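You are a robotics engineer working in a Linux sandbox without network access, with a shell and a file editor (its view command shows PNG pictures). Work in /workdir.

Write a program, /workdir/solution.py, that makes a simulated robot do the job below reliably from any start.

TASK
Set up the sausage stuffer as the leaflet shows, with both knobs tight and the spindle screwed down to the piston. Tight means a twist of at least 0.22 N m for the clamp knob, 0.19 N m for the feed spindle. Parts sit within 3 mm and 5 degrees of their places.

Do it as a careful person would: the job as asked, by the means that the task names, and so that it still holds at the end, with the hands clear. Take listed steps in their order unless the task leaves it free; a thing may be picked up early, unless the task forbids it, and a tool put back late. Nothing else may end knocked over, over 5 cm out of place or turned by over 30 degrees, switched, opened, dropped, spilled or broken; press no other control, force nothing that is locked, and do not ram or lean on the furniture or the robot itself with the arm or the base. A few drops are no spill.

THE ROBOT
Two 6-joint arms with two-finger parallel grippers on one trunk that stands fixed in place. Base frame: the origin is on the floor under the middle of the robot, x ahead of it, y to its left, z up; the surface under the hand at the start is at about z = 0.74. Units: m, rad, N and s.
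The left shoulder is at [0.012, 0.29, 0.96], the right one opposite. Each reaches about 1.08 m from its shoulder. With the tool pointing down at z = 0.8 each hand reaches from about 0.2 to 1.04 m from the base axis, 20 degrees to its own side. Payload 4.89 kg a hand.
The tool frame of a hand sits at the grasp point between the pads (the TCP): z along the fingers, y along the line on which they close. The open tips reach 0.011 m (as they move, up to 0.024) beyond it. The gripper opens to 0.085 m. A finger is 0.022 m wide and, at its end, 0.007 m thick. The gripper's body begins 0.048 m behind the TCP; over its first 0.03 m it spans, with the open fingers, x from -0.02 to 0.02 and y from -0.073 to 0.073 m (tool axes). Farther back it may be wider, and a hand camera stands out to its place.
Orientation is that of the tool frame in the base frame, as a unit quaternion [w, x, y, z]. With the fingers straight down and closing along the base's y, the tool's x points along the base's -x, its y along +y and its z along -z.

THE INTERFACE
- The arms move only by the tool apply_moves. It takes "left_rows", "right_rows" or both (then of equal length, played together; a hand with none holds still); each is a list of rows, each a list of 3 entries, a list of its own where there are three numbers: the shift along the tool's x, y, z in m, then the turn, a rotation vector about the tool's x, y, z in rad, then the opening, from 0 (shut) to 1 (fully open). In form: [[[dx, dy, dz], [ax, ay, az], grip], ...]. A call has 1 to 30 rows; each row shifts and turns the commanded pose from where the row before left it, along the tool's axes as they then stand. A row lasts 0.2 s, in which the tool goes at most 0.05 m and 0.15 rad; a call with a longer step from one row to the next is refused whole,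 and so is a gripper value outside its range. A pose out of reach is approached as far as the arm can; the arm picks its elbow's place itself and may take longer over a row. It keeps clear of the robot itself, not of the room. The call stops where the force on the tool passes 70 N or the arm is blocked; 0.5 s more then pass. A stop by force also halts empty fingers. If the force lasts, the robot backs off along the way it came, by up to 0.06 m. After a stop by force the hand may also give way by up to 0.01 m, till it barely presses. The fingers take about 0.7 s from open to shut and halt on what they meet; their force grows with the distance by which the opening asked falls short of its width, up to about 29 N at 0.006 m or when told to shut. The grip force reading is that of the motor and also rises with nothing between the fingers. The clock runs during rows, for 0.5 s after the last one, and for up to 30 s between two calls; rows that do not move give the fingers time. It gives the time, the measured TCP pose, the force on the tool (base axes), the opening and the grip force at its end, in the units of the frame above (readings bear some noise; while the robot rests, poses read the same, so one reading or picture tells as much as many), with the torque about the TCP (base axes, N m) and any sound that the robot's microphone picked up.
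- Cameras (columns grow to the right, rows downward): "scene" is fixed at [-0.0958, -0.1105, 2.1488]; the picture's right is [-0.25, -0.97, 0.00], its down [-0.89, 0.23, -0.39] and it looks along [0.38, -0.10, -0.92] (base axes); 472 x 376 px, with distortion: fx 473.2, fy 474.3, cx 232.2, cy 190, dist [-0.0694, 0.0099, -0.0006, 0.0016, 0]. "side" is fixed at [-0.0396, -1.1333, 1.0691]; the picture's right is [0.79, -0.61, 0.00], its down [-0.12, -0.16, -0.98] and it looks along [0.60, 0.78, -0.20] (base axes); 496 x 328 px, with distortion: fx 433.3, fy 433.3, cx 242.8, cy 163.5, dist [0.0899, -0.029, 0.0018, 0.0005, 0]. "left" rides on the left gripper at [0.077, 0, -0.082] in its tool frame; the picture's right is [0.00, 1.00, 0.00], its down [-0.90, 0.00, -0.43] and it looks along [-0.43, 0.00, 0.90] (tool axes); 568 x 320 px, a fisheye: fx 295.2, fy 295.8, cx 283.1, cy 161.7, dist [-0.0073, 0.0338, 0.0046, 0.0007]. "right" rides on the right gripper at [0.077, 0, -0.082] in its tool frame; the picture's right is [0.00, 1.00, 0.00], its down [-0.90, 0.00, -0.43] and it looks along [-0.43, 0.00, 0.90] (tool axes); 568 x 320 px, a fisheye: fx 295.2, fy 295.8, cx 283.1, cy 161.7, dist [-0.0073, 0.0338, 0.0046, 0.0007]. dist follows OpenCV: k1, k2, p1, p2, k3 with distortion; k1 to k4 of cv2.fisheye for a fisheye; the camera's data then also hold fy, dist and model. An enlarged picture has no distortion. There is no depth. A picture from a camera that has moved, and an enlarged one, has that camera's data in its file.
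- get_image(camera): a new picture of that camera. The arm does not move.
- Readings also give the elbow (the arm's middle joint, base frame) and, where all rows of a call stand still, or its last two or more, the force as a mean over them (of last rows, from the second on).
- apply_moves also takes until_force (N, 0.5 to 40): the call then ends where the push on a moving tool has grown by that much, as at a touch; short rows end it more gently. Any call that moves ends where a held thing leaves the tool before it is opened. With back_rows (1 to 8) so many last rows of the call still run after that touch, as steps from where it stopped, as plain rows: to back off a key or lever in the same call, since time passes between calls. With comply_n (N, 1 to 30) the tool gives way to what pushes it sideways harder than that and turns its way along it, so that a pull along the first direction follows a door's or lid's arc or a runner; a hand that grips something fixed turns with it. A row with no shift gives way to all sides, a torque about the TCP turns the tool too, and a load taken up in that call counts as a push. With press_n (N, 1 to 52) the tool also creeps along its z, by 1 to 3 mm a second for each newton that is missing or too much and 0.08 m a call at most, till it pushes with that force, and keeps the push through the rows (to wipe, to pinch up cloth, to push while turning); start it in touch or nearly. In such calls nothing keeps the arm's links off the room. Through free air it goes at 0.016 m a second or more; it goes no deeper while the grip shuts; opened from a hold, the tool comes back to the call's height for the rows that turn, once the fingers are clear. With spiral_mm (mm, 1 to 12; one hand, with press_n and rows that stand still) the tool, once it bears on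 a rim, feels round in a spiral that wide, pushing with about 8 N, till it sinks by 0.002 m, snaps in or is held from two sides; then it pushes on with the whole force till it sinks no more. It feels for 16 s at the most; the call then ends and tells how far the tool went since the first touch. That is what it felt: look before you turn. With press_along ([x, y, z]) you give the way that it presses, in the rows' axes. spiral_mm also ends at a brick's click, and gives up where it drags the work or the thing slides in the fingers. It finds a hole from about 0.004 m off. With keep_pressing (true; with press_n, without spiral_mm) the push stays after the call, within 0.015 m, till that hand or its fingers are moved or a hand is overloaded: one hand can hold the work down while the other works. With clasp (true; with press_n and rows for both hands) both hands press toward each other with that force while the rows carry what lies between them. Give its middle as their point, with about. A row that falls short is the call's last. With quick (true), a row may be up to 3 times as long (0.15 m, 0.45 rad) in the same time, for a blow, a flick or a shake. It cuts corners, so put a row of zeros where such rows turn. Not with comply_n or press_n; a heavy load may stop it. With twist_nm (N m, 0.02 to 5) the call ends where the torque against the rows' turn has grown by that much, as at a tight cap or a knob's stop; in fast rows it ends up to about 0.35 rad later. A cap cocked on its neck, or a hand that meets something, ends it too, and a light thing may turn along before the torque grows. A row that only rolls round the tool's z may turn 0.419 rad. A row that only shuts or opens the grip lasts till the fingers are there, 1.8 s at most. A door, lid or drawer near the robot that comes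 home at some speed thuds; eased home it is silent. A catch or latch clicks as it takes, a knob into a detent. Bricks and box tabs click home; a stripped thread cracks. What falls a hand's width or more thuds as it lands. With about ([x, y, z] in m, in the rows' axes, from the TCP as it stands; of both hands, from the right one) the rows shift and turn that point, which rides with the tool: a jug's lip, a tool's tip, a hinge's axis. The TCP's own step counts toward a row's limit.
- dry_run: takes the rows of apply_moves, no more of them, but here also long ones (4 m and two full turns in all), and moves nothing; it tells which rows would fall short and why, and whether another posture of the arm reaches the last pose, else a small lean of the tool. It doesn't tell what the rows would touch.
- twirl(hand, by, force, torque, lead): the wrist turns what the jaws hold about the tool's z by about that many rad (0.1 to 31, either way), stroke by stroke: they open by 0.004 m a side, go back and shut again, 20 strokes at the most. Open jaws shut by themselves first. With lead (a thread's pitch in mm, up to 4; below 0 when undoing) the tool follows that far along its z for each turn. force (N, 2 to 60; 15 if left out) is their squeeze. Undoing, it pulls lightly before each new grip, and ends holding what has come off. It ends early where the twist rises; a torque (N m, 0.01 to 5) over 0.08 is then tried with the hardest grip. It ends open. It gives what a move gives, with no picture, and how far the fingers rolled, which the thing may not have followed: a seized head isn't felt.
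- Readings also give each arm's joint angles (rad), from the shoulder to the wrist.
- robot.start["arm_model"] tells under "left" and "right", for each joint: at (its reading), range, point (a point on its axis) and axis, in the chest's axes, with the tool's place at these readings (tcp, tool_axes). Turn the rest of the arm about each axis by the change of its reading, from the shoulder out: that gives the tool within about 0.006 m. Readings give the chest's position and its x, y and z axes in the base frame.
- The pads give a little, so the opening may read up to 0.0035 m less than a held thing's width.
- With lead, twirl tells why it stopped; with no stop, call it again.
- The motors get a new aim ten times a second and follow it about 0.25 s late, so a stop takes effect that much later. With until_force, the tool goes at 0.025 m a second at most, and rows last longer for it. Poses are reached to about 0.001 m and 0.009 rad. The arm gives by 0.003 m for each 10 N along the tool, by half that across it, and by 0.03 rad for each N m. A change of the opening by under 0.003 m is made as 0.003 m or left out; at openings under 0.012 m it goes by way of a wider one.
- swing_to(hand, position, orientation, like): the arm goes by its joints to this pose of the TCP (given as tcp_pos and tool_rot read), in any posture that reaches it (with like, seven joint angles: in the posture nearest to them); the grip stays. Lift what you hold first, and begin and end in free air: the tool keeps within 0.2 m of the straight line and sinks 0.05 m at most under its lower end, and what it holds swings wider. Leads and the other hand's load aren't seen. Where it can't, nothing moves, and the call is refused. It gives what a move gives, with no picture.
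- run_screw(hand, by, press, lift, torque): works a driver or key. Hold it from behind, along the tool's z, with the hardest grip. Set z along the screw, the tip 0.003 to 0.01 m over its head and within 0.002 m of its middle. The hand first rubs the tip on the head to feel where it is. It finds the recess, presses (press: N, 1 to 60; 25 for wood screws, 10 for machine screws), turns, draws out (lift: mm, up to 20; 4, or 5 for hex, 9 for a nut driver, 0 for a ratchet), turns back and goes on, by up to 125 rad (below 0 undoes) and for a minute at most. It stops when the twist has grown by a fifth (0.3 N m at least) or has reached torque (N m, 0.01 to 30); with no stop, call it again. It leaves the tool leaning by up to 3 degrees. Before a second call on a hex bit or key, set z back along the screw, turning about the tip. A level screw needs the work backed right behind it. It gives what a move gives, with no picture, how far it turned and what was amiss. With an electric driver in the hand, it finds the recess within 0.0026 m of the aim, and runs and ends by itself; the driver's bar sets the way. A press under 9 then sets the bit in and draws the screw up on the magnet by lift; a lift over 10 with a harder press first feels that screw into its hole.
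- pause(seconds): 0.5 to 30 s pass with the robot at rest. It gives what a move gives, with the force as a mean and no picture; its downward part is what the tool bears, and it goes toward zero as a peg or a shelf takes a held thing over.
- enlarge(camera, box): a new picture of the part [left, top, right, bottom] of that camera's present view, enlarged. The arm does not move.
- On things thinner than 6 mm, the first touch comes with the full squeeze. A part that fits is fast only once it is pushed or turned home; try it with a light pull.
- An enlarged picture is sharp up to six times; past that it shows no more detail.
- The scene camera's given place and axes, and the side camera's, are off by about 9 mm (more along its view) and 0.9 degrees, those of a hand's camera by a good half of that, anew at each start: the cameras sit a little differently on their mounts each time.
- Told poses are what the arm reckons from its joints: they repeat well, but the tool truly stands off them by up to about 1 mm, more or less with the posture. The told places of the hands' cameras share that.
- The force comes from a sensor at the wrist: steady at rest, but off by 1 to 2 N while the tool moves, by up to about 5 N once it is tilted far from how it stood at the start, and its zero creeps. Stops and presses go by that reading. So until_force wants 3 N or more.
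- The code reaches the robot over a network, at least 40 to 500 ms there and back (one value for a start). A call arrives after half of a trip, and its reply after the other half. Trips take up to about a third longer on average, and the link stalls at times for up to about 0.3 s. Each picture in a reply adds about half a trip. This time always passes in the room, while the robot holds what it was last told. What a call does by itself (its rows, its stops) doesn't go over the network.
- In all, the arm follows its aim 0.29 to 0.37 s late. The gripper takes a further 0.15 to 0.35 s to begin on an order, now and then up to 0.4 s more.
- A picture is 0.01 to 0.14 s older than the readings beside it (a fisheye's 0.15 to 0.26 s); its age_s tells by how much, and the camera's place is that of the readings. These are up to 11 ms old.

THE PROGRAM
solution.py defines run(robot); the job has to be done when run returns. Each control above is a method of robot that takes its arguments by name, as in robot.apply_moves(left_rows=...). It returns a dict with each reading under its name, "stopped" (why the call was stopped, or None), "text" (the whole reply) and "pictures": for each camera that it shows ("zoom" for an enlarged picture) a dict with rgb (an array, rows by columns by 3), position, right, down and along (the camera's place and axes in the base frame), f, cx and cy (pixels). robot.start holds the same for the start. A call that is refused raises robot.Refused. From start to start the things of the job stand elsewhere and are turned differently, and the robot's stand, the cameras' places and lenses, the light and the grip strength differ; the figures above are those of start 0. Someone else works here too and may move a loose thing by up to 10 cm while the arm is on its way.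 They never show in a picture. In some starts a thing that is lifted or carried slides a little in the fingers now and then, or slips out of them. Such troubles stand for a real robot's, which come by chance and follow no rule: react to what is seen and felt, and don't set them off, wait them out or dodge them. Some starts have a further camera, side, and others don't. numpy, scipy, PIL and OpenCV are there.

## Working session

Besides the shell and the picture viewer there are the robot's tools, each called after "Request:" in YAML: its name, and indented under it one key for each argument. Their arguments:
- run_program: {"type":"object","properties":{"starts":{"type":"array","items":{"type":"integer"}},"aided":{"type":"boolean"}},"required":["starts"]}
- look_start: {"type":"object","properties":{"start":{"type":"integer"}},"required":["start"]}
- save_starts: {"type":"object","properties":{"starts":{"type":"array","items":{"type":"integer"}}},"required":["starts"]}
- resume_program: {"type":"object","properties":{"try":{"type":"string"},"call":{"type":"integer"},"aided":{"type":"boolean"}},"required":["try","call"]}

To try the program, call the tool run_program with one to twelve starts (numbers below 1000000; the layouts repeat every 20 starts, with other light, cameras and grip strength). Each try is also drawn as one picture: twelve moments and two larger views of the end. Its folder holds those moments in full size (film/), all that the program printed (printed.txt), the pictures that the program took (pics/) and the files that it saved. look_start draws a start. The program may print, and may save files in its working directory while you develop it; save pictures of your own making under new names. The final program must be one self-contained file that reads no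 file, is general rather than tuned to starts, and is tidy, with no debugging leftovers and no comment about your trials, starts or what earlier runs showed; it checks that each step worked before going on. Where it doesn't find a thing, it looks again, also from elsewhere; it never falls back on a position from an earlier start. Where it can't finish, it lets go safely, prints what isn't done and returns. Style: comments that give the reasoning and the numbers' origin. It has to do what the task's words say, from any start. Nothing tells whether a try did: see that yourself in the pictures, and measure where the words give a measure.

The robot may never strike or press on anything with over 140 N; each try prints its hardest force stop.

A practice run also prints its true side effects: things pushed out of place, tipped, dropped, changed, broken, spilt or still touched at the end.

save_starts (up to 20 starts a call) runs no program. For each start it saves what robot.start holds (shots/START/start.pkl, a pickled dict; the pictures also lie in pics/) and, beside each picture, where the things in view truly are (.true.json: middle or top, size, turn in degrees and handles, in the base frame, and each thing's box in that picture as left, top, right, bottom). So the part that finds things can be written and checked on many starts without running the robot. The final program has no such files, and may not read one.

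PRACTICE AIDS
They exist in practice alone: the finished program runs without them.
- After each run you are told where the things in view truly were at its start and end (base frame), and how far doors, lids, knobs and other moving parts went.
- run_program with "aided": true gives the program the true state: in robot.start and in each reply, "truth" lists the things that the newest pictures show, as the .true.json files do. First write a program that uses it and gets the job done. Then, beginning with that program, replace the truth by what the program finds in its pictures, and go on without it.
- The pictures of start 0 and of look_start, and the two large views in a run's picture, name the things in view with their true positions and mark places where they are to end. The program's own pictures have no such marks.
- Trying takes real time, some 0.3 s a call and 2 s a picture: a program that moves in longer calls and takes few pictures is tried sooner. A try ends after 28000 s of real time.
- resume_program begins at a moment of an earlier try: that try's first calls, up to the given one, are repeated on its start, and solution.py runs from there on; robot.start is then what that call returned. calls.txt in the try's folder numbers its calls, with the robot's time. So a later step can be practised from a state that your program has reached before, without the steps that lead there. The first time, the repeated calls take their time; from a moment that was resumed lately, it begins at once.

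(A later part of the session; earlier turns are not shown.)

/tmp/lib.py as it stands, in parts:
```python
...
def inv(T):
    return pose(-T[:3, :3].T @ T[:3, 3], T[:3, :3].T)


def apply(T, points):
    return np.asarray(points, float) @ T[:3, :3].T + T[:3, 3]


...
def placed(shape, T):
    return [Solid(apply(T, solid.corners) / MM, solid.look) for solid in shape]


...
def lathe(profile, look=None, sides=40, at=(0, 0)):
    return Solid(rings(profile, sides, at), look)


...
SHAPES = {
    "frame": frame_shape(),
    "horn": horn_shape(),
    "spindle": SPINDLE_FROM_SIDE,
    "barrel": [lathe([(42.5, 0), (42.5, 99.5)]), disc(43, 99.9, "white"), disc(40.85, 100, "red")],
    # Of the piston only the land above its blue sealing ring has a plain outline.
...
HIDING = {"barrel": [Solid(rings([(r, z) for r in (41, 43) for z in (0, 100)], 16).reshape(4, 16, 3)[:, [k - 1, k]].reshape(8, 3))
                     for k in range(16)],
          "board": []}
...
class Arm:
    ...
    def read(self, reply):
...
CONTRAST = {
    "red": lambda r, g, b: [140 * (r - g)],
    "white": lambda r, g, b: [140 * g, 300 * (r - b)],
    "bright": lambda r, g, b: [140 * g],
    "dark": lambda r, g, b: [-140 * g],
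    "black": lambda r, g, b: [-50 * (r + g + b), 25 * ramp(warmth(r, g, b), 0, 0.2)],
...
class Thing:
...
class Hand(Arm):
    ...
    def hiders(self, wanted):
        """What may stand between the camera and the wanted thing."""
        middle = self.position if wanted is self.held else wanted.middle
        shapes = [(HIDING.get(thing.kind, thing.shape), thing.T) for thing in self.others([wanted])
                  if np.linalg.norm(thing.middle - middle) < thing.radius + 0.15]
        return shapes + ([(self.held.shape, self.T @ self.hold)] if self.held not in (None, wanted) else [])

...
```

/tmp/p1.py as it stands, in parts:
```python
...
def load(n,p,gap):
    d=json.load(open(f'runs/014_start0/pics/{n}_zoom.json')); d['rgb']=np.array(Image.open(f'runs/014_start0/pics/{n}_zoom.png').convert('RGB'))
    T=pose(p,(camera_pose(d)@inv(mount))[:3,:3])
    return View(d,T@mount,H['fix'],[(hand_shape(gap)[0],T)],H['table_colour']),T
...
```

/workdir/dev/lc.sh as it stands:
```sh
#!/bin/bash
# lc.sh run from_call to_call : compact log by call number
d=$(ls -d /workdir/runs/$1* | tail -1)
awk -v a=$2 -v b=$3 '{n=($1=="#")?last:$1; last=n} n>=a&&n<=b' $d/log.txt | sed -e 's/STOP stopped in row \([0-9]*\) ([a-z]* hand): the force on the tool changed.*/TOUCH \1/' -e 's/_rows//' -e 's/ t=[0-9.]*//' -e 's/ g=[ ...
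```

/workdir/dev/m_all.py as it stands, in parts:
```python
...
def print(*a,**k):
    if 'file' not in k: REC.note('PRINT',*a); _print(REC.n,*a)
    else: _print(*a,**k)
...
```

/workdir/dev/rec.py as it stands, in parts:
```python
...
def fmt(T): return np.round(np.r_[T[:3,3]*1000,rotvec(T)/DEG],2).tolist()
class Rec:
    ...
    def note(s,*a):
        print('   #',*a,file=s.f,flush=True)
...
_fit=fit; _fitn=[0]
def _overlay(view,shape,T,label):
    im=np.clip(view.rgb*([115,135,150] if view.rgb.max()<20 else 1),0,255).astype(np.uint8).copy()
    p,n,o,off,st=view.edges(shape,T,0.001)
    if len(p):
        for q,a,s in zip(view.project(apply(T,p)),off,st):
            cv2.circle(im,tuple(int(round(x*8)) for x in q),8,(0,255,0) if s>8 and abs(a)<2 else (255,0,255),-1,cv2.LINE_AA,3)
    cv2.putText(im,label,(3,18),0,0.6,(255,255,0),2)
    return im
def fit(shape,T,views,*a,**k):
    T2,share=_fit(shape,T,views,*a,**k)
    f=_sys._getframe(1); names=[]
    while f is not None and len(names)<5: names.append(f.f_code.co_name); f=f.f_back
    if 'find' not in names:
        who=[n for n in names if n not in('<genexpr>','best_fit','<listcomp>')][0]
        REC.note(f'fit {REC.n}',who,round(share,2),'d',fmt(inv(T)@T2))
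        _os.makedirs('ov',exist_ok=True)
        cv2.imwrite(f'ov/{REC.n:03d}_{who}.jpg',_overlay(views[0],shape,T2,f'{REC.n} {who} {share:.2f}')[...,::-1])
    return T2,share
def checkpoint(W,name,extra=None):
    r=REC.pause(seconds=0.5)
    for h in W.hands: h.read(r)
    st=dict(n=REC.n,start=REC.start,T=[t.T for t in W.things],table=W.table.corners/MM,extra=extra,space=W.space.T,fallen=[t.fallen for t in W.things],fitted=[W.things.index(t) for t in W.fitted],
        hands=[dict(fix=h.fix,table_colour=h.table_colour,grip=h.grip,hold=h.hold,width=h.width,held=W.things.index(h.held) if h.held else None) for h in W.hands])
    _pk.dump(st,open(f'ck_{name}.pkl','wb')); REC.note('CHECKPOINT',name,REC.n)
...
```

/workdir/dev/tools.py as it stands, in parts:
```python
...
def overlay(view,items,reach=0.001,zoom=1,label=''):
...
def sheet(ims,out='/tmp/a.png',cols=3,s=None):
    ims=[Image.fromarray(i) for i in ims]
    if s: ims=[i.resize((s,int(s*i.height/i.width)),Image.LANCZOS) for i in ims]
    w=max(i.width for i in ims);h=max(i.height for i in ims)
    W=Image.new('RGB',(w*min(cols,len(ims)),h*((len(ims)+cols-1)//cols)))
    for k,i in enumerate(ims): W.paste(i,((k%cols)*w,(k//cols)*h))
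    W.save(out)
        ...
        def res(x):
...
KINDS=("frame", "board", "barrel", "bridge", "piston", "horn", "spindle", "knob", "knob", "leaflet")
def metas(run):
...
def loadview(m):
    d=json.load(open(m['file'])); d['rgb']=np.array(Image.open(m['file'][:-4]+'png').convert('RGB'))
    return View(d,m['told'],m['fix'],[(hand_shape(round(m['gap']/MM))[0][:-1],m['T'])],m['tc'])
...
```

View /workdir/runs/028_start31/film.png

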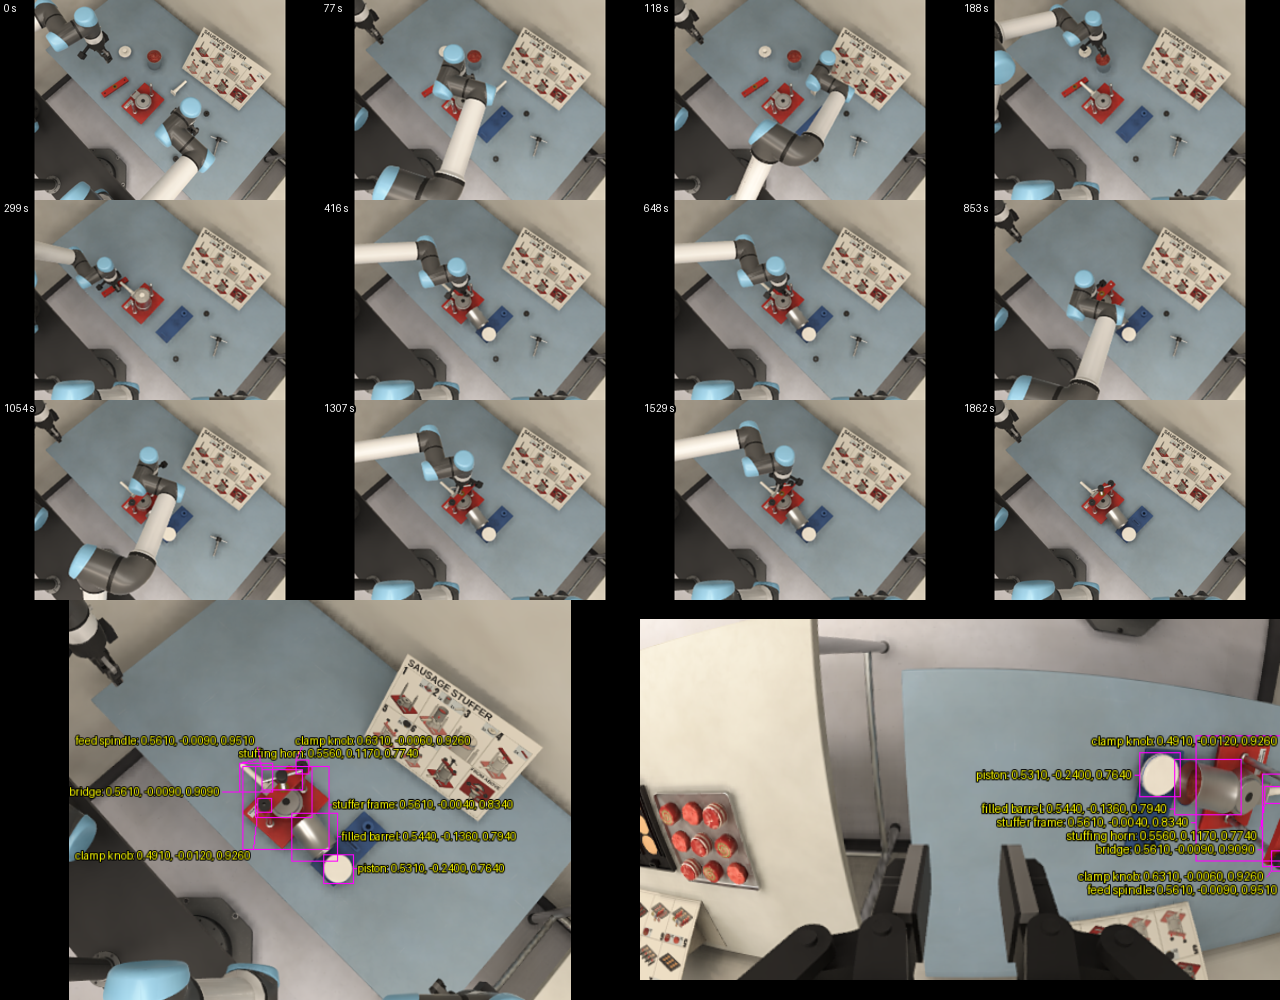

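```bash
cd /workdir && cat > dev/ov.py <<'EOF'
"""ov.py run:n,n,n ... -> /tmp/a.png"""
import sys,glob
from PIL import Image
fs=[]
for a in sys.argv[1:]:
    r,ns=a.split(':')
    for n in ns.split(','): fs+=sorted(glob.glob(f'/workdir/runs/{r}/ov/{int(n):03d}_*'))[-1:]
S=400; ims=[Image.open(f) for f in fs]; ims=[i.resize((int(i.width*S/max(i.size)),int(i.height*S/max(i.size))),Image.LANCZOS) for i in ims]
c=min(4,len(ims)); W=Image.new('RGB',(S*c,S*((len(ims)+c-1)//c)))
for k,i in enumerate(ims): W.paste(i,(k%c*S,k//c*S))
W.save('/tmp/a.png')
EOF
dev/lc.sh 028_start35 84 112 | grep -v "fit .* fit" | cut -c1-130; echo;  dev/lc.sh 028_start22 260 282 | cut -c1-130; python3 dev/ov.py 028_start31:154,161,135,139,143,147
```

```text
84 mv left=9 p=[0.518,0.2115,0.892] F=[-0.12,0.0,-6.0] M=[-0.28,0.01,-0.04] gap=0.0045 q6=-0.021  
86 mv left=27 p=[0.663,-0.0312,0.9136] F=[-0.18,0.2,-5.98] M=[-0.29,0.06,0.02] gap=0.0045 q6=0.047  
   # fit 87 measure_hold 0.69 d [0.11, -0.82, 0.76, 0.66, 0.13, -0.05]
   # fit 88 sight_frame 0.94 d [-0.2, -0.14, 0.7, -0.0, 0.0, 0.07]
89 mv left=3 p=[0.6636,-0.0307,0.9051] F=[-0.32,0.22,-5.69] M=[-0.28,0.07,0.0] gap=0.0045 q6=0.049  
90 mv left=12 p=[0.6634,-0.0305,0.9057] F=[-0.06,0.13,-5.84] M=[-0.19,0.08,0.0] gap=0.0045 q6=0.049  
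91 mv left=8 p=[0.6634,-0.0306,0.9059] F=[-0.17,0.31,-6.11] M=[-0.29,0.01,-0.01] gap=0.0045 q6=0.049  
92 mv left=14 until_force=4 p=[0.663,-0.0305,0.8997] F=[-0.6,-0.7,-3.1] M=[-0.15,-0.02,0.01] gap=0.0038 q6=0.049  
93 mv left=10 until_force=7 p=[0.663,-0.0305,0.8996] F=[-0.3,-0.9,-4.4] M=[-0.14,-0.04,0.0] gap=0.0038 q6=0.049 TOUCH 5
   # fit 94 measure_hold 0.69 d [0.61, -1.68, 1.91, 1.09, 0.4, -0.06]
95 mv left=9 p=[0.6633,-0.0302,0.9172] F=[0.19,0.54,-5.98] M=[-0.3,0.12,-0.01] gap=0.0038 q6=0.049  
   # fit 96 measure_hold 0.68 d [0.09, -0.09, -0.32, 0.23, 0.01, -0.01]
   # fit 97 sight_frame 0.94 d [0.01, 0.14, 0.05, -0.02, 0.0, 0.01]
98 mv left=7 p=[0.6644,-0.0292,0.9069] F=[-0.37,0.05,-5.43] M=[-0.32,0.09,0.0] gap=0.0038 q6=0.052  
99 mv left=14 until_force=4 p=[0.6633,-0.0293,0.9051] F=[-1.0,-0.4,-5.1] M=[-0.36,0.12,0.01] gap=0.0045 q6=0.052 TOUCH 9
   # fit 100 measure_hold 0.7 d [-0.1, 0.17, 0.14, 0.59, 0.19, 0.06]
101 mv left=8 p=[0.6639,-0.0286,0.9177] F=[-0.07,0.01,-6.32] M=[-0.23,0.03,-0.01] gap=0.0038 q6=0.054  
   # fit 102 measure_hold 0.71 d [0.11, -0.08, -0.29, -0.15, -0.14, -0.05]
   # fit 103 sight_frame 0.95 d [0.09, -0.07, 0.06, 0.0, -0.01, 0.03]
104 mv left=7 p=[0.6661,-0.029,0.9075] F=[-0.2,-0.06,-4.37] M=[-0.31,0.16,0.03] gap=0.0038 q6=0.058  
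105 mv left=8 p=[0.6656,-0.0287,0.9075] F=[-0.29,-0.12,-5.0] M=[-0.23,0.08,0.01] gap=0.0038 q6=0.058  
106 mv left=8 p=[0.6658,-0.0287,0.9075] F=[-0.04,-0.07,-5.35] M=[-0.21,0.11,0.02] gap=0.0038 q6=0.054  
107 mv left=8 p=[0.666,-0.029,0.9075] F=[-0.29,0.31,-4.74] M=[-0.23,0.08,0.01] gap=0.0038 q6=0.054  
108 mv left=14 until_force=4 p=[0.6654,-0.0288,0.9075] F=[-0.2,0.2,-4.8] M=[-0.24,0.15,0.01] gap=0.0038 q6=0.056 TOUCH 6
   # fit 109 measure_hold 0.71 d [0.01, -0.08, -0.03, -0.08, 0.11, 0.0]
110 mv left=7 p=[0.6657,-0.0288,0.9162] F=[-0.05,0.28,-6.32] M=[-0.31,0.13,0.0] gap=0.0038 q6=0.056  
   # fit 111 measure_hold 0.7 d [-0.03, 0.04, 0.11, -0.05, -0.0, 0.01]
   # fit 112 sight_frame 0.95 d [0.19, -0.05, 0.02, -0.0, -0.0, -0.01]

260 pause seconds=0.5 p=[0.6809,0.1249,0.9902] F=[0.23,0.17,-0.1] M=[0.01,0.03,0.02] gap=0.0432 q6=-2.107  
   # CHECKPOINT 6 260
   # STEP screwing the second knob tight
262 mv right=21 p=[0.7503,-0.0197,0.908] F=[-0.15,0.49,0.65] M=[-0.04,0.0,0.02] gap=0.0853 q6=-0.171  
   # fit 263 fit 0.94 d [-0.11, -0.11, -0.42, -0.01, -0.0, -0.06]
   # fit 263 fit 0.94 d [-0.15, -0.08, -0.41, -0.01, -0.0, -14.85]
   # fit 263 fit 0.94 d [-0.15, -0.03, -0.43, -0.01, 0.01, 14.74]
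265 mv right=9 p=[0.7502,-0.02,0.8196] F=[-0.13,0.08,0.73] M=[0.02,-0.02,0.04] gap=0.0853 q6=0.311  
   # fit 266 fit 1.0 d [-0.25, -0.15, -0.74, -0.0, 0.0, 0.23]
   # fit 266 fit 1.0 d [-0.28, -0.08, -0.74, 0.0, 0.0, -14.57]
   # fit 266 fit 1.0 d [-0.3, -0.01, -0.74, 0.0, 0.0, 15.03]
   # fit 266 fit 0.97 d [0.01, 0.06, -0.68, -0.01, -0.0, -0.02]
   # fit 266 fit 0.97 d [0.03, 0.05, -0.69, -0.01, -0.0, -14.92]
   # fit 266 fit 0.97 d [0.04, 0.04, -0.68, -0.01, 0.0, 14.88]
267 mv right=5 p=[0.7504,-0.0209,0.8095] F=[-0.23,0.25,0.31] M=[0.01,-0.03,0.03] gap=0.0513 q6=0.311  
268 mv right=13 until_force=6 p=[0.7502,-0.0206,0.7693] F=[-0.2,0.7,0.1] M=[-0.07,-0.03,0.03] gap=0.0513 q6=0.304  
269 mv right=3 p=[0.7502,-0.0206,0.7693] F=[-0.35,0.59,0.02] M=[-0.08,-0.03,0.03] gap=0.0 q6=0.304  
270 mv right=3 p=[0.7502,-0.0206,0.7693] F=[-0.33,0.6,0.07] M=[-0.05,-0.06,0.04] gap=0.0519 q6=0.304  
271 mv right=7 p=[0.7499,-0.0205,0.8095] F=[0.2,0.3,0.2] M=[-0.02,0.03,0.0] gap=0.0519 q6=0.304  
   # PRINT Try 1: the fingers missed the knob.
273 mv right=9 p=[0.7498,-0.0206,0.9102] F=[-0.37,0.46,-0.1] M=[-0.07,-0.05,0.01] gap=0.0853 q6=-0.169  
   # fit 274 fit 0.0 d [0.0, 0.0, 0.0, 0.0, 0.0, 0.0]
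   # fit 274 fit 0.0 d [0.0, 0.0, 0.0, 0.0, 0.0, 0.0]
   # fit 274 fit 0.0 d [0.0, 0.0, 0.0, 0.0, 0.0, 0.0]
   # fit 274 fit 0.0 d [0.0, 0.0, 0.0, 0.0, 0.0, 0.0]
   # fit 274 fit 0.0 d [0.0, 0.0, 0.0, 0.0, 0.0, 0.0]
   # fit 274 fit 0.0 d [0.0, 0.0, 0.0, 0.0, 0.0, 0.0]
   # fit 274 fit 0.0 d [0.0, 0.0, 0.0, 0.0, 0.0, 0.0]
   # fit 274 fit 0.0 d [0.0, 0.0, 0.0, 0.0, 0.0, 0.0]
   # fit 274 fit 0.0 d [0.0, 0.0, 0.0, 0.0, 0.0, 0.0]
   # fit 274 fit 0.0 d [0.0, 0.0, 0.0, 0.0, 0.0, 0.0]
   # fit 274 fit 0.0 d [0.0, 0.0, 0.0, 0.0, 0.0, 0.0]
   # fit 274 fit 0.0 d [0.0, 0.0, 0.0, 0.0, 0.0, 0.0]
   # fit 274 fit 0.0 d [0.0, 0.0, 0.0, 0.0, 0.0, 0.0]
   # fit 274 fit 0.0 d [0.0, 0.0, 0.0, 0.0, 0.0, 0.0]
   # fit 274 fit 0.0 d [0.0, 0.0, 0.0, 0.0, 0.0, 0.0]
   # fit 274 fit 0.0 d [0.0, 0.0, 0.0, 0.0, 0.0, 0.0]
   # fit 274 fit 0.0 d [0.0, 0.0, 0.0, 0.0, 0.0, 0.0]
   # fit 274 fit 0.0 d [0.0, 0.0, 0.0, 0.0, 0.0, 0.0]
   # fit 274 fit 0.0 d [0.0, 0.0, 0.0, 0.0, 0.0, 0.0]
   # fit 274 fit 0.0 d [0.0, 0.0, 0.0, 0.0, 0.0, 0.0]
   # fit 274 fit 0.0 d [0.0, 0.0, 0.0, 0.0, 0.0, 0.0]
   # fit 274 fit 0.0 d [0.0, 0.0, 0.0, 0.0, 0.0, 0.0]
   # fit 274 fit 0.0 d [0.0, 0.0, 0.0, 0.0, 0.0, 0.0]
   # fit 274 fit 0.0 d [0.0, 0.0, 0.0, 0.0, 0.0, 0.0]
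   # fit 274 fit 0.0 d [0.0, 0.0, 0.0, 0.0, 0.0, 0.0]
   # fit 274 fit 0.0 d [0.0, 0.0, 0.0, 0.0, 0.0, 0.0]
   # fit 274 fit 0.0 d [0.0, 0.0, 0.0, 0.0, 0.0, 0.0]
   # fit 274 fit 0.0 d [0.0, 0.0, 0.0, 0.0, 0.0, 0.0]
   # fit 274 fit 0.0 d [0.0, 0.0, 0.0, 0.0, 0.0, 0.0]
   # fit 274 fit 0.0 d [0.0, 0.0, 0.0, 0.0, 0.0, 0.0]
   # fit 274 fit 0.0 d [0.0, 0.0, 0.0, 0.0, 0.0, 0.0]
276 mv right=9 p=[0.7509,-0.0205,1.0498] F=[-0.36,0.15,0.14] M=[0.02,-0.04,0.0] gap=0.0853 q6=-0.169  
279 mv right=9 p=[0.6974,-0.0091,0.9084] F=[-0.17,-0.05,-0.26] M=[0.05,-0.02,0.02] gap=0.0853 q6=-0.178  
   # fit 280 fit 0.99 d [0.77, -1.09, 0.83, -3.34, -2.0, -2.22]
   # fit 280 fit 0.99 d [0.08, -0.59, -1.17, -0.56, -0.11, 1.48]
   # fit 280 fit 0.99 d [-0.08, -0.58, -1.2, -0.53, 0.02, -13.33]
   # fit 280 fit 1.0 d [-0.22, -0.55, -1.13, -0.6, 0.19, 16.3]
   # fit 280 fit 0.52 d [4.75, -0.27, 0.11, 4.1, -13.41, 0.12]
   # fit 280 fit 0.71 d [6.72, -4.35, 0.61, -14.3, -14.48, 12.67]
   # fit 280 fit 0.46 d [3.2, -1.44, 0.15, -3.8, -9.64, -4.55]
   # fit 280 fit 0.65 d [-0.23, 0.25, 2.93, -11.85, -9.78, -5.86]
   # fit 280 fit 0.61 d [0.35, 0.64, 1.58, -3.84, -5.17, 8.75]
   # fit 280 fit 0.76 d [2.21, 0.9, -0.81, 2.11, -4.21, -12.71]
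   # fit 280 fit 0.85 d [3.01, -2.48, -2.3, -6.21, -3.25, -0.93]
   # fit 280 fit 0.92 d [2.72, -2.83, -1.79, -10.57, -0.36, 12.33]
   # fit 280 fit 0.92 d [4.33, 1.15, -1.37, 7.46, -7.61, -8.56]
   # fit 280 fit 0.73 d [1.73, -0.05, -1.74, 3.61, 0.66, 2.62]
   # fit 280 fit 0.76 d [-0.54, 0.04, 3.16, 4.61, -6.54, -13.97]
   # fit 280 fit 0.71 d [1.27, 0.61, 2.69, 8.42, -16.55, -1.64]
   # fit 280 fit 0.25 d [1.14, -1.13, 1.78, 0.69, 9.78, 6.97]
   # fit 280 fit 0.24 d [0.62, -0.16, 2.96, 5.43, 4.54, -3.14]
   # fit 280 fit 0.36 d [-0.91, 1.13, 2.24, 14.07, 16.66, -0.95]
   # fit 280 fit 0.24 d [-0.59, 0.79, -0.96, 0.88, 4.53, -5.59]
   # fit 280 fit 0.15 d [0.93, 1.19, 4.86, 3.01, 6.72, -6.21]
   # fit 280 fit 0.28 d [2.25, -1.9, 4.02, -11.41, -8.46, -1.28]
   # fit 280 fit 0.49 d [1.58, -0.01, 2.49, -10.28, -16.29, -4.92]
   # fit 280 fit 0.47 d [4.5, -0.88, 0.34, -7.57, -15.5, 6.29]
   # fit 280 fit 0.54 d [5.77, -0.51, 1.0, -2.43, -21.64, 2.29]
   # fit 280 fit 0.39 d [4.78, -1.9, 1.94, -6.02, -19.61, -1.02]
   # fit 280 fit 0.17 d [0.45, -1.27, -3.79, 0.04, -8.52, 5.85]
   # fit 280 fit 0.16 d [0.57, -2.93, 4.49, -1.45, 11.96, 4.62]
   # fit 280 fit 0.55 d [-0.44, 0.05, -6.24, 0.91, 0.05, -1.49]
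   # fit 280 fit 0.55 d [-0.46, -0.06, -6.22, 0.92, 0.24, 13.32]
   # fit 280 fit 0.55 d [-0.38, -0.18, -6.27, 0.72, 0.53, -16.31]
282 mv right=17 p=[0.6986,-0.0091,0.9099] F=[-0.32,0.25,-0.07] M=[0.01,-0.07,0.02] gap=0.0853 q6=1.391  
   # fit 283 fit 0.87 d [-0.37, -0.02, -0.95, 0.55, 0.31, 0.24]
   # fit 283 fit 0.87 d [-0.19, -0.4, -0.97, -0.18, 0.44, 1.53]
   # fit 283 fit 0.87 d [-0.29, -0.34, -1.03, -0.04, 0.43, -13.27]
   # fit 283 fit 0.87 d [-0.37, -0.25, -0.92, 0.06, 0.52, 16.32]
   # fit 283 fit 0.52 d [-0.65, 1.51, 3.87, -9.27, -10.28, -1.78]
   # fit 283 fit 0.57 d [-0.48, 1.53, 3.32, -3.6, -4.54, 3.86]
   # fit 283 fit 0.54 d [1.57, -1.16, -2.09, -0.09, 0.81, 0.43]
   # fit 283 fit 0.72 d [2.58, -2.82, -1.97, -6.53, -3.67, -1.48]
   # fit 283 fit 0.78 d [1.51, -2.85, -1.29, -10.19, 1.56, 12.36]
   # fit 283 fit 0.78 d [3.19, 1.55, -0.95, 8.74, -6.21, -7.78]
   # fit 283 fit 0.59 d [1.21, -0.38, -1.92, 1.12, 1.1, 2.19]
   # fit 283 fit 0.54 d [3.75, -0.18, -0.64, 2.13, -7.69, -3.31]
   # fit 283 fit 0.55 d [0.82, -0.54, 2.2, -0.36, -10.46, -9.65]
   # fit 283 fit 0.54 d [3.36, 0.75, 1.91, 3.48, -16.15, 4.66]
   # fit 283 fit 0.45 d [2.18, -0.43, 2.45, -4.52, -11.91, 3.25]
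   # fit 283 fit 0.62 d [8.36, -5.57, -0.59, -6.85, -15.72, -9.74]
   # fit 283 fit 0.16 d [-0.19, 0.88, 1.4, 2.88, 4.35, 6.1]
   # fit 283 fit 0.16 d [0.34, -1.36, -2.89, -5.8, 0.08, -0.57]
   # fit 283 fit 0.27 d [0.43, 1.45, 0.42, -5.52, -14.3, -5.82]
   # fit 283 fit 0.51 d [2.87, -1.41, 1.94, -10.56, -16.56, -2.91]
   # fit 283 fit 0.42 d [-1.11, 0.77, 1.59, -5.7, -14.05, 1.32]
   # fit 283 fit 0.51 d [5.38, -0.81, 0.51, -3.68, -21.11, 3.17]
   # fit 283 fit 0.3 d [-4.77, -0.32, 2.39, -0.81, -18.16, -2.09]
   # fit 283 fit 0.13 d [1.6, -1.37, 3.17, -4.49, 3.4, -0.21]
   # fit 283 fit 0.19 d [2.61, 0.27, 2.98, 6.91, 6.5, -2.79]
   # fit 283 fit 0.3 d [0.01, -0.05, 4.03, 3.42, 17.14, 5.76]
   # fit 283 fit 0.26 d [-2.59, 0.54, 1.92, -0.53, 14.02, 4.15]
   # fit 283 fit 0.33 d [0.74, 0.85, 3.53, 16.73, 13.56, -4.34]
   # fit 283 fit 0.48 d [-0.51, -0.41, -6.41, -0.06, 0.8, -1.58]
   # fit 283 fit 0.48 d [-0.4, -0.57, -6.36, -0.24, 0.84, 13.21]
   # fit 283 fit 0.48 d [-0.22, -0.58, -6.45, -0.46, 0.59, -16.38]
   # fit 283 fit 0.93 d [0.1, 0.05, -0.52, -0.64, 0.1, -0.0]
   # fit 283 fit 0.93 d [-0.06, -0.0, -0.48, -0.94, -0.0, 1.53]
   # fit 283 fit 0.93 d [-0.05, 0.02, -0.48, -0.9, 0.09, -13.36]
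   # fit 283 fit 0.93 d [-0.06, 0.02, -0.48, -0.76, 0.6, 16.43]
   # fit 283 fit 0.54 d [4.32, -0.2, 1.54, -1.4, -17.61, 5.7]
   # fit 283 fit 0.46 d [1.46, 0.69, 2.48, -4.31, -8.99, 5.18]
   # fit 283 fit 0.48 d [2.65, -0.11, 0.85, -2.08, -8.61, -5.93]
   # fit 283 fit 0.55 d [2.39, -3.37, -1.27, -9.57, -2.55, -2.65]
   # fit 283 fit 0.76 d [1.73, -3.44, -0.6, -12.11, 0.29, 11.48]
   # fit 283 fit 0.76 d [3.51, 0.93, -0.7, 7.48, -8.03, -8.86]
   # fit 283 fit 0.72 d [2.11, -1.01, -0.7, -1.27, -3.61, 2.17]
   # fit 283 fit 0.69 d [2.36, -3.25, -1.76, -9.95, -0.92, 12.66]
   # fit 283 fit 0.72 d [4.29, 0.16, 0.51, 4.42, -15.69, -9.12]
   # fit 283 fit 0.58 d [3.16, -0.97, -1.81, -2.09, -5.53, 3.32]
   # fit 283 fit 0.51 d [1.81, -1.83, 0.56, -4.02, -8.27, -9.73]
   # fit 283 fit 0.54 d [4.04, 0.11, 0.3, 2.87, -14.27, -9.96]
   # fit 283 fit 0.28 d [-3.75, 3.06, 1.89, 16.06, 24.52, 3.48]
   # fit 283 fit 0.3 d [-3.27, -1.14, 2.25, -2.82, 25.71, -5.97]
   # fit 283 fit 0.29 d [-1.35, 3.6, 2.82, 19.34, 13.63, 0.91]
   # fit 283 fit 0.38 d [6.24, -3.49, 1.28, -12.1, -18.24, -0.32]
   # fit 283 fit 0.35 d [6.87, -3.41, -0.5, -10.11, -17.02, 4.35]
   # fit 283 fit 0.42 d [7.59, -1.61, 0.34, -3.79, -22.72, 1.73]
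   # fit 283 fit 0.62 d [9.8, -3.71, 2.55, -12.28, -34.05, 3.01]
   # fit 283 fit 0.46 d [6.04, -5.77, 0.52, -19.7, -13.97, 5.67]
   # fit 283 fit 0.45 d [8.13, -0.26, 0.62, 3.14, -26.51, -1.7]
   # fit 283 fit 0.24 d [3.02, -1.54, 1.06, -1.05, 3.47, -0.45]
   # fit 283 fit 0.24 d [-0.57, -0.3, 2.6, 2.54, 17.63, -1.28]
   # fit 283 fit 0.27 d [-1.46, 1.74, 2.06, 12.43, 15.31, -0.82]
   # fit 283 fit 0.52 d [0.37, 0.27, -7.3, 0.65, -0.67, -1.53]
   # fit 283 fit 0.52 d [0.29, 0.34, -7.3, 0.69, -0.58, 13.37]
   # fit 283 fit 0.52 d [0.18, 0.42, -7.3, 0.96, -0.12, -16.43]
```

View /tmp/a.png

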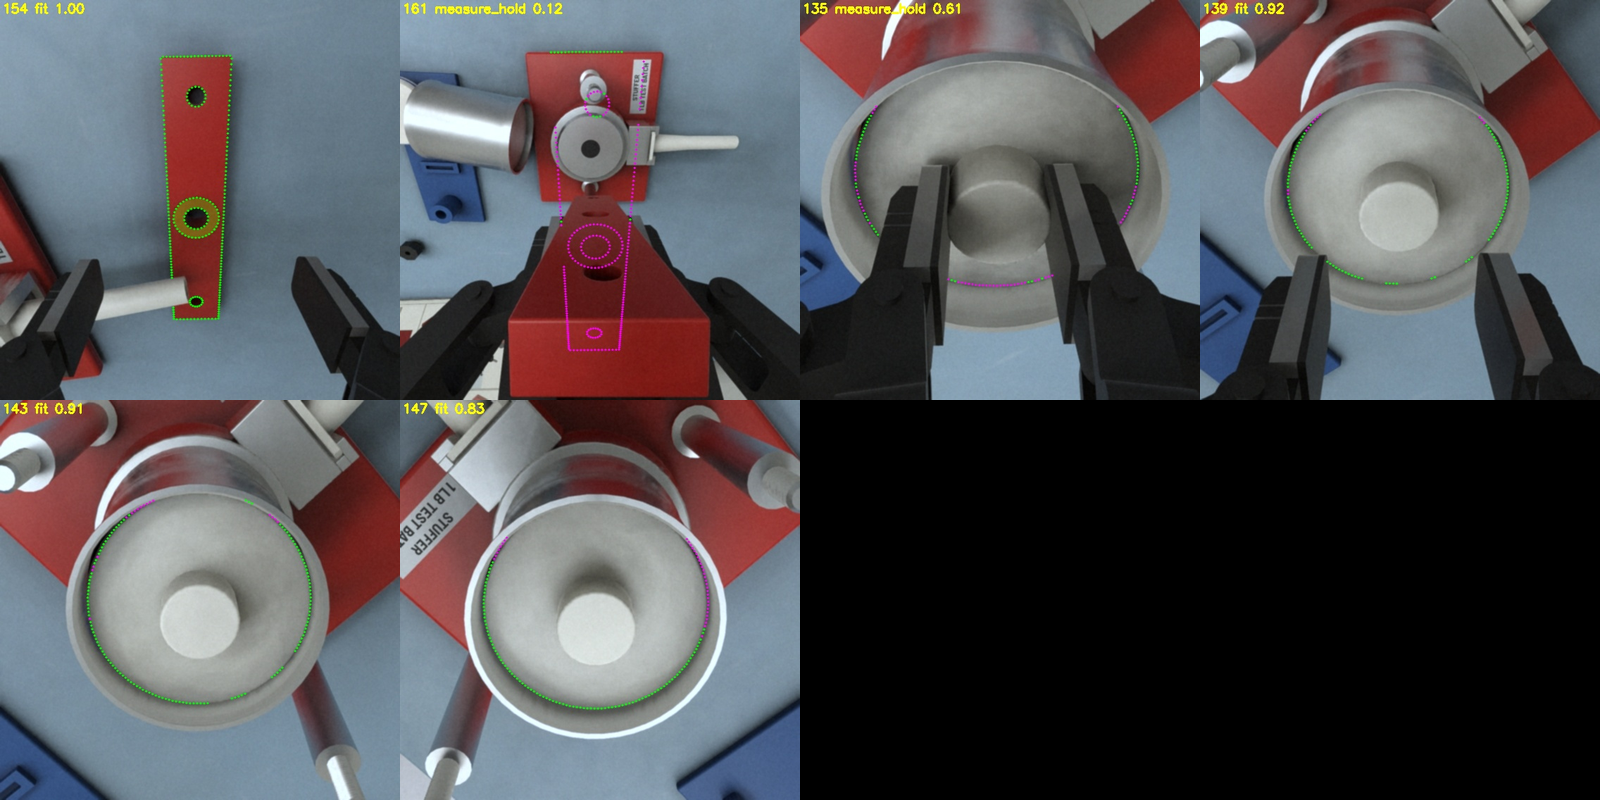

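```bash
cd /workdir && python3 - <<'EOF'
s=open('/workdir/dev/rec.py').read()
old=s[s.index('def fit(shape'):s.index('def checkpoint')]
new='''_depth=[0]
def _logfit(shape,T,T2,share,views):
    f=_sys._getframe(2); names=[]
    while f is not None and len(names)<6: names.append(f.f_code.co_name); f=f.f_back
    if 'find' not in names:
        who=[n for n in names if n not in('<genexpr>','fit','<listcomp>')][0]
        REC.note(f'fit {REC.n}',who,round(share,2),'d',fmt(inv(T)@T2))
        _os.makedirs('ov',exist_ok=True)
        cv2.imwrite(f'ov/{REC.n:03d}_{who}.jpg',_overlay(views[0],shape,T2,f'{REC.n} {who} {share:.2f}')[...,::-1])
def fit(shape,T,views,*a,**k):
    T2,share=_fit(shape,T,views,*a,**k)
    if not _depth[0]: _logfit(shape,T,T2,share,views)
    return T2,share
_best_fit=best_fit
def best_fit(shape,guesses,views,*a):
    guesses=list(guesses); _depth[0]+=1
    try: T2,share=_best_fit(shape,guesses,views,*a)
    finally: _depth[0]-=1
    _logfit(shape,guesses[0],T2,share,views)
    return T2,share
'''
open('/workdir/dev/rec.py','w').write(s.replace(old,new))
EOF
cat >> dev/tools.py <<'EOF'
def truth_of(m,name):
    l=[t for n,v in m['truth'].items() if name in n for t in v]
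    return l
EOF
cat > /tmp/t.py <<'EOF'
exec(open('/workdir/dev/tools.py').read())
m=metas('028_start35')
print(truth_of(m[87],'barrel'))
for n in (87,94,96,100,102,109):
    nx=[k for k in sorted(m) if k>n][0]
    T=m[n]['T']@m[nx]['hold']; t=truth_of(m[n],'barrel')[0]
    print(n,(apply(T,[0,0,0.05])-np.array(t.get('centre') or t.get('middle')))*1000, np.round(T[:3,2],3), 'frame',(apply(m[nx]['things'][0],[0,-0.00495,0.094])-np.array(truth_of(m[n],'frame')[0]['centre']))*1000)
EOF
OMP_NUM_THREADS=1 python3 /tmp/t.py; python3 dev/ov.py 028_start35:87,94,96,109 028_start31:100,109
```

```text
[{'name': 'filled barrel', 'centre': [0.679, 0.006, 0.86], 'size': [0.086, 0.086, 0.1], 'yaw': -119.0, 'tilt': 1, 'foot_top_z': [0.81, 0.911]}]
87 [-0.223  0.084  0.32 ] [0.009 0.006 1.   ] frame [ 0.266 -0.357 -0.518]
94 [-1.716 -1.745  2.122] [0.014 0.011 1.   ] frame [ 0.445 -0.504  0.178]
96 [-2.774 -1.694  1.85 ] [0.018 0.015 1.   ] frame [ 0.445 -0.504  0.178]
100 [-2.192 -1.584  1.783] [0.01  0.013 1.   ] frame [ 0.282 -0.539  0.226]
102 [-2.298 -2.421  2.112] [0.002 0.005 1.   ] frame [ 0.282 -0.539  0.226]
109 [-2.867 -2.339  2.168] [ 0.003 -0.002  1.   ] frame [ 0.335 -0.447  0.289]
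```

View /tmp/a.png

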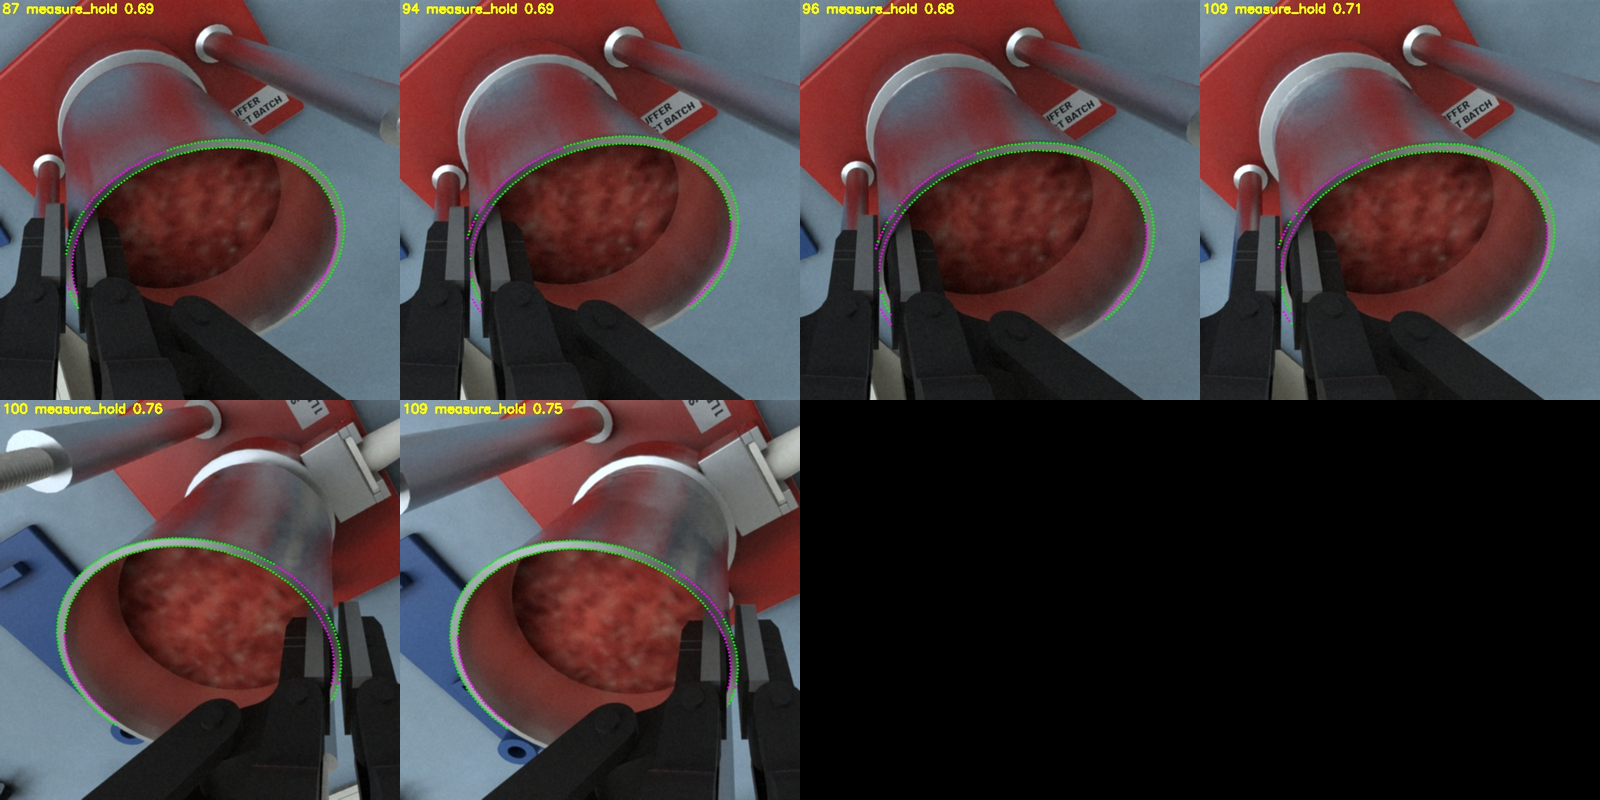

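```bash
cd /workdir && cat >> dev/tools.py <<'EOF'
def holdviews(kind,runs):
    """(run, n, meta, view with hiders, hold after) of all measure_hold pictures of a kind"""
    out=[]
    for d in sorted(sum((glob.glob(f'/workdir/runs/{p}*') for p in runs),[])):
        run=d.split('/')[-1]; m=None; step=''
        for l in open(d+'/log.txt'):
            if 'STEP' in l: step=l
            if 'measure_hold' in l and kind in step:
                n=int(l.split()[2]); m=m or metas(run+'/../'+run if False else run+'') if False else (m or _metas(d))
                out.append((run,n,m[n]))
    return out
def _metas(d):
    out={}; files={}
    for f in sorted(glob.glob(d+'/pics/*zoom.json')):
        j=json.load(open(f)); files.setdefault((tuple(np.round(j['position'],4)),round(j['cx'],1),round(j['cy'],1)),[]).append(f)
    with open(d+'/views.pkl','rb') as f:
        while True:
            try: m=pickle.load(f)
            except EOFError: break
            l=files.get(m['key'],[]); m['file']=l.pop(0) if l else None; out[m['n']]=m
    return out
_TH={}
def sceneview(mm,skip):
    v=loadview(mm)
    for i,(k,T) in enumerate(zip(KINDS,mm['things'])):
        if i in skip or T is None: continue
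        t=_TH.setdefault(k,None) or _TH.__setitem__(k,Thing(k)) or _TH[k]
        if np.linalg.norm(apply(T,t.centre)-mm['T'][:3,3])<t.radius+0.15: v.hiders.append((HIDING.get(k,t.shape),T))
    return v
EOF
python3 - <<'EOF'
s=open('/workdir/dev/tools.py').read()
s=s.replace("m=m or metas(run+'/../'+run if False else run+'') if False else (m or _metas(d))","m=m or _metas(d)")
open('/workdir/dev/tools.py','w').write(s)
EOF
cat > /tmp/t.py <<'EOF'
exec(open('/workdir/dev/tools.py').read())
CONTRAST['mirror']=lambda r,g,b:[140*g,-140*g,140*(r-g),140*(g-r)]
CONTRAST['meat']=lambda r,g,b:[200*(r-g),200*r,-200*r]
base=SHAPES['barrel']
S={'rim':base,'side':[lathe([(42.9,0.5),(42.9,99.5)],'mirror',60)]+base[1:]}
hv=holdviews('barrel',['027','028']); last=None; ims=[]; res={k:[] for k in S}
for run,n,mm in hv:
    if run!=last: h0=mm['hold']; last=run; cnt=0; print(); print(run[4:],end=' ')
    cnt+=1
    if cnt>3 or mm['file'] is None: continue
    v=sceneview(mm,[2]); o=''
    for k,sh in S.items():
        T,share=fit(placed(sh,h0),mm['T'],[v],np.r_[0.004, 0.002, 0.004, 0.02, 0.1, 0.02],0.004)
        foot=(inv(mm['T'])@T@h0)[:3,3]-h0[:3,3]; rel=(inv(mm['things'][0])@T@h0)[:3,3]
        o+=f' {k} {share:.2f} {np.round(foot*1000,1)}'
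        if abs(rel[2]-0.052)<0.003: res[k].append(rel*1000)
    print('|',o,end='')
    if cnt==1: ims.append(overlay(v,[(sh,T@h0)],label=run))
print()
for k in S: print(k,np.mean(res[k],0),np.std(res[k],0),len(res[k]))
sheet(ims[:12],cols=4,s=400)
EOF
OMP_NUM_THREADS=1 python3 /tmp/t.py | cut -c1-250
```

```text
start0 |  rim 0.69 [-0.5 -2.5  5.5] side 0.70 [-0.8 -2.6  5.5]|  rim 0.67 [-2.1 -5.5  2.6] side 0.74 [-1.  -2.   5.6]
start10 |  rim 0.69 [-0.1  1.3  0.5] side 0.69 [-0.4  1.2  0.6]|  rim 0.68 [0.1 1.3 0.6] side 0.71 [-0.5  1.3  0.7]
start13 |  rim 0.74 [-0.3 -2.2  0.9] side 0.68 [-0.7 -2.   1. ]|  rim 0.74 [-0.4 -2.   0.8] side 0.69 [-0.8 -2.1  0.8]
start17 |  rim 0.74 [-0.5  2.5  0.9] side 0.69 [-0.8  2.6  0.8]|  rim 0.73 [-0.5  2.4  0.8] side 0.71 [-0.8  2.3  0.8]
start18 |  rim 0.76 [-0.7  1.5  1.1] side 0.70 [-1.1  1.7  1. ]|  rim 0.74 [-0.6  1.6  1.1] side 0.73 [-1.2  1.7  1.1]
start19 |  rim 0.74 [-0.6  1.5  0.9] side 0.67 [-1.1  1.5  0.8]|  rim 0.73 [-0.6  1.4  0.9] side 0.69 [-1.2  1.6  0.8]
start4 |  rim 0.76 [0.8 2.3 4.5] side 0.72 [0.5 2.5 4.4]|  rim 0.73 [0.8 2.1 4.3] side 0.48 [5.3 1.8 4.1]
start7 |  rim 0.72 [-0.1  1.5  1.1] side 0.69 [-0.4  1.6  1.1]|  rim 0.73 [-0.3  1.3  1. ] side 0.69 [-0.9  1.2  1.1]
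start21 |  rim 0.80 [-0.5  2.4  1.5] side 0.73 [-0.7  2.8  1.3]|  rim 0.79 [-0.5  2.4  1.4] side 0.76 [-0.8  2.4  1.5]
start22 |  rim 0.75 [ 0.3 -1.2  0.7] side 0.74 [-0.1 -1.1  0.7]|  rim 0.75 [ 0.3 -1.1  0.6] side 0.75 [-0.4 -0.8  0.8]
start23 |  rim 0.66 [-0.7  1.6  1.4] side 0.68 [-1.3  1.8  1.3]|  rim 0.64 [-0.5  1.3  1.3] side 0.57 [3.2 0.8 1.2]
start25 |  rim 0.73 [ 0.3 -2.4  1.5] side 0.70 [ 0.1 -2.3  1.5]|  rim 0.77 [ 0.3 -2.3  1.4] side 0.72 [-0.2 -1.9  1.6]
start26 |  rim 0.75 [-0.2  2.   0.9] side 0.72 [-0.8  2.   0.9]|  rim 0.75 [0.  1.9 0.9] side 0.71 [-0.7  1.9  0.9]
start28 |  rim 0.78 [-0.  -2.   3.8] side 0.75 [-0.3 -1.8  4. ]|  rim 0.78 [-0.  -1.9  3.8] side 0.68 [ 1.7 -6.1  1. ]
start29 |  rim 0.81 [0.8 1.6 0.9] side 0.80 [0.5 1.8 0.8]|  rim 0.81 [0.5 1.4 0.9] side 0.80 [0.1 1.4 0.9]
start31 |  rim 0.76 [0.2 2.  1.8] side 0.71 [-0.4  2.3  1.7]|  rim 0.75 [0.2 1.8 1.7] side 0.73 [-0.3  2.   1.6]
start32 |  rim 0.80 [-0.5  1.8  1.1] side 0.77 [-0.9  1.7  1.1]|  rim 0.80 [-0.6  1.7  1.1] side 0.77 [-1.1  1.5  1.2]
start34 |  rim 0.76 [-0.6 -1.7  1. ] side 0.71 [-0.9 -1.6  1. ]|  rim 0.76 [-0.6 -1.6  0.9] side 0.64 [ 3.9 -1.   2. ]
start35 |  rim 0.69 [ 0.4 -2.   1.2] side 0.71 [ 0.1 -2.1  1.2]|  rim 0.70 [ 0.1 -2.6  6.1] side 0.65 [ 3.8 -5.5  3.6]|  rim 0.70 [ 0.1 -2.6  6.2] side 0.71 [-0.3 -2.5  6.2]
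start36 |  rim 0.71 [ 0.2 -1.4  1.2] side 0.69 [-0.4 -1.7  1. ]|  rim 0.75 [ 0.1 -1.4  1.1] side 0.74 [-0.5 -1.4  1.2]
rim [-0.074  0.178 51.921] [0.732 0.623 0.649] 20
side [ 0.467  0.393 51.969] [1.406 1.759 0.828] 20
```

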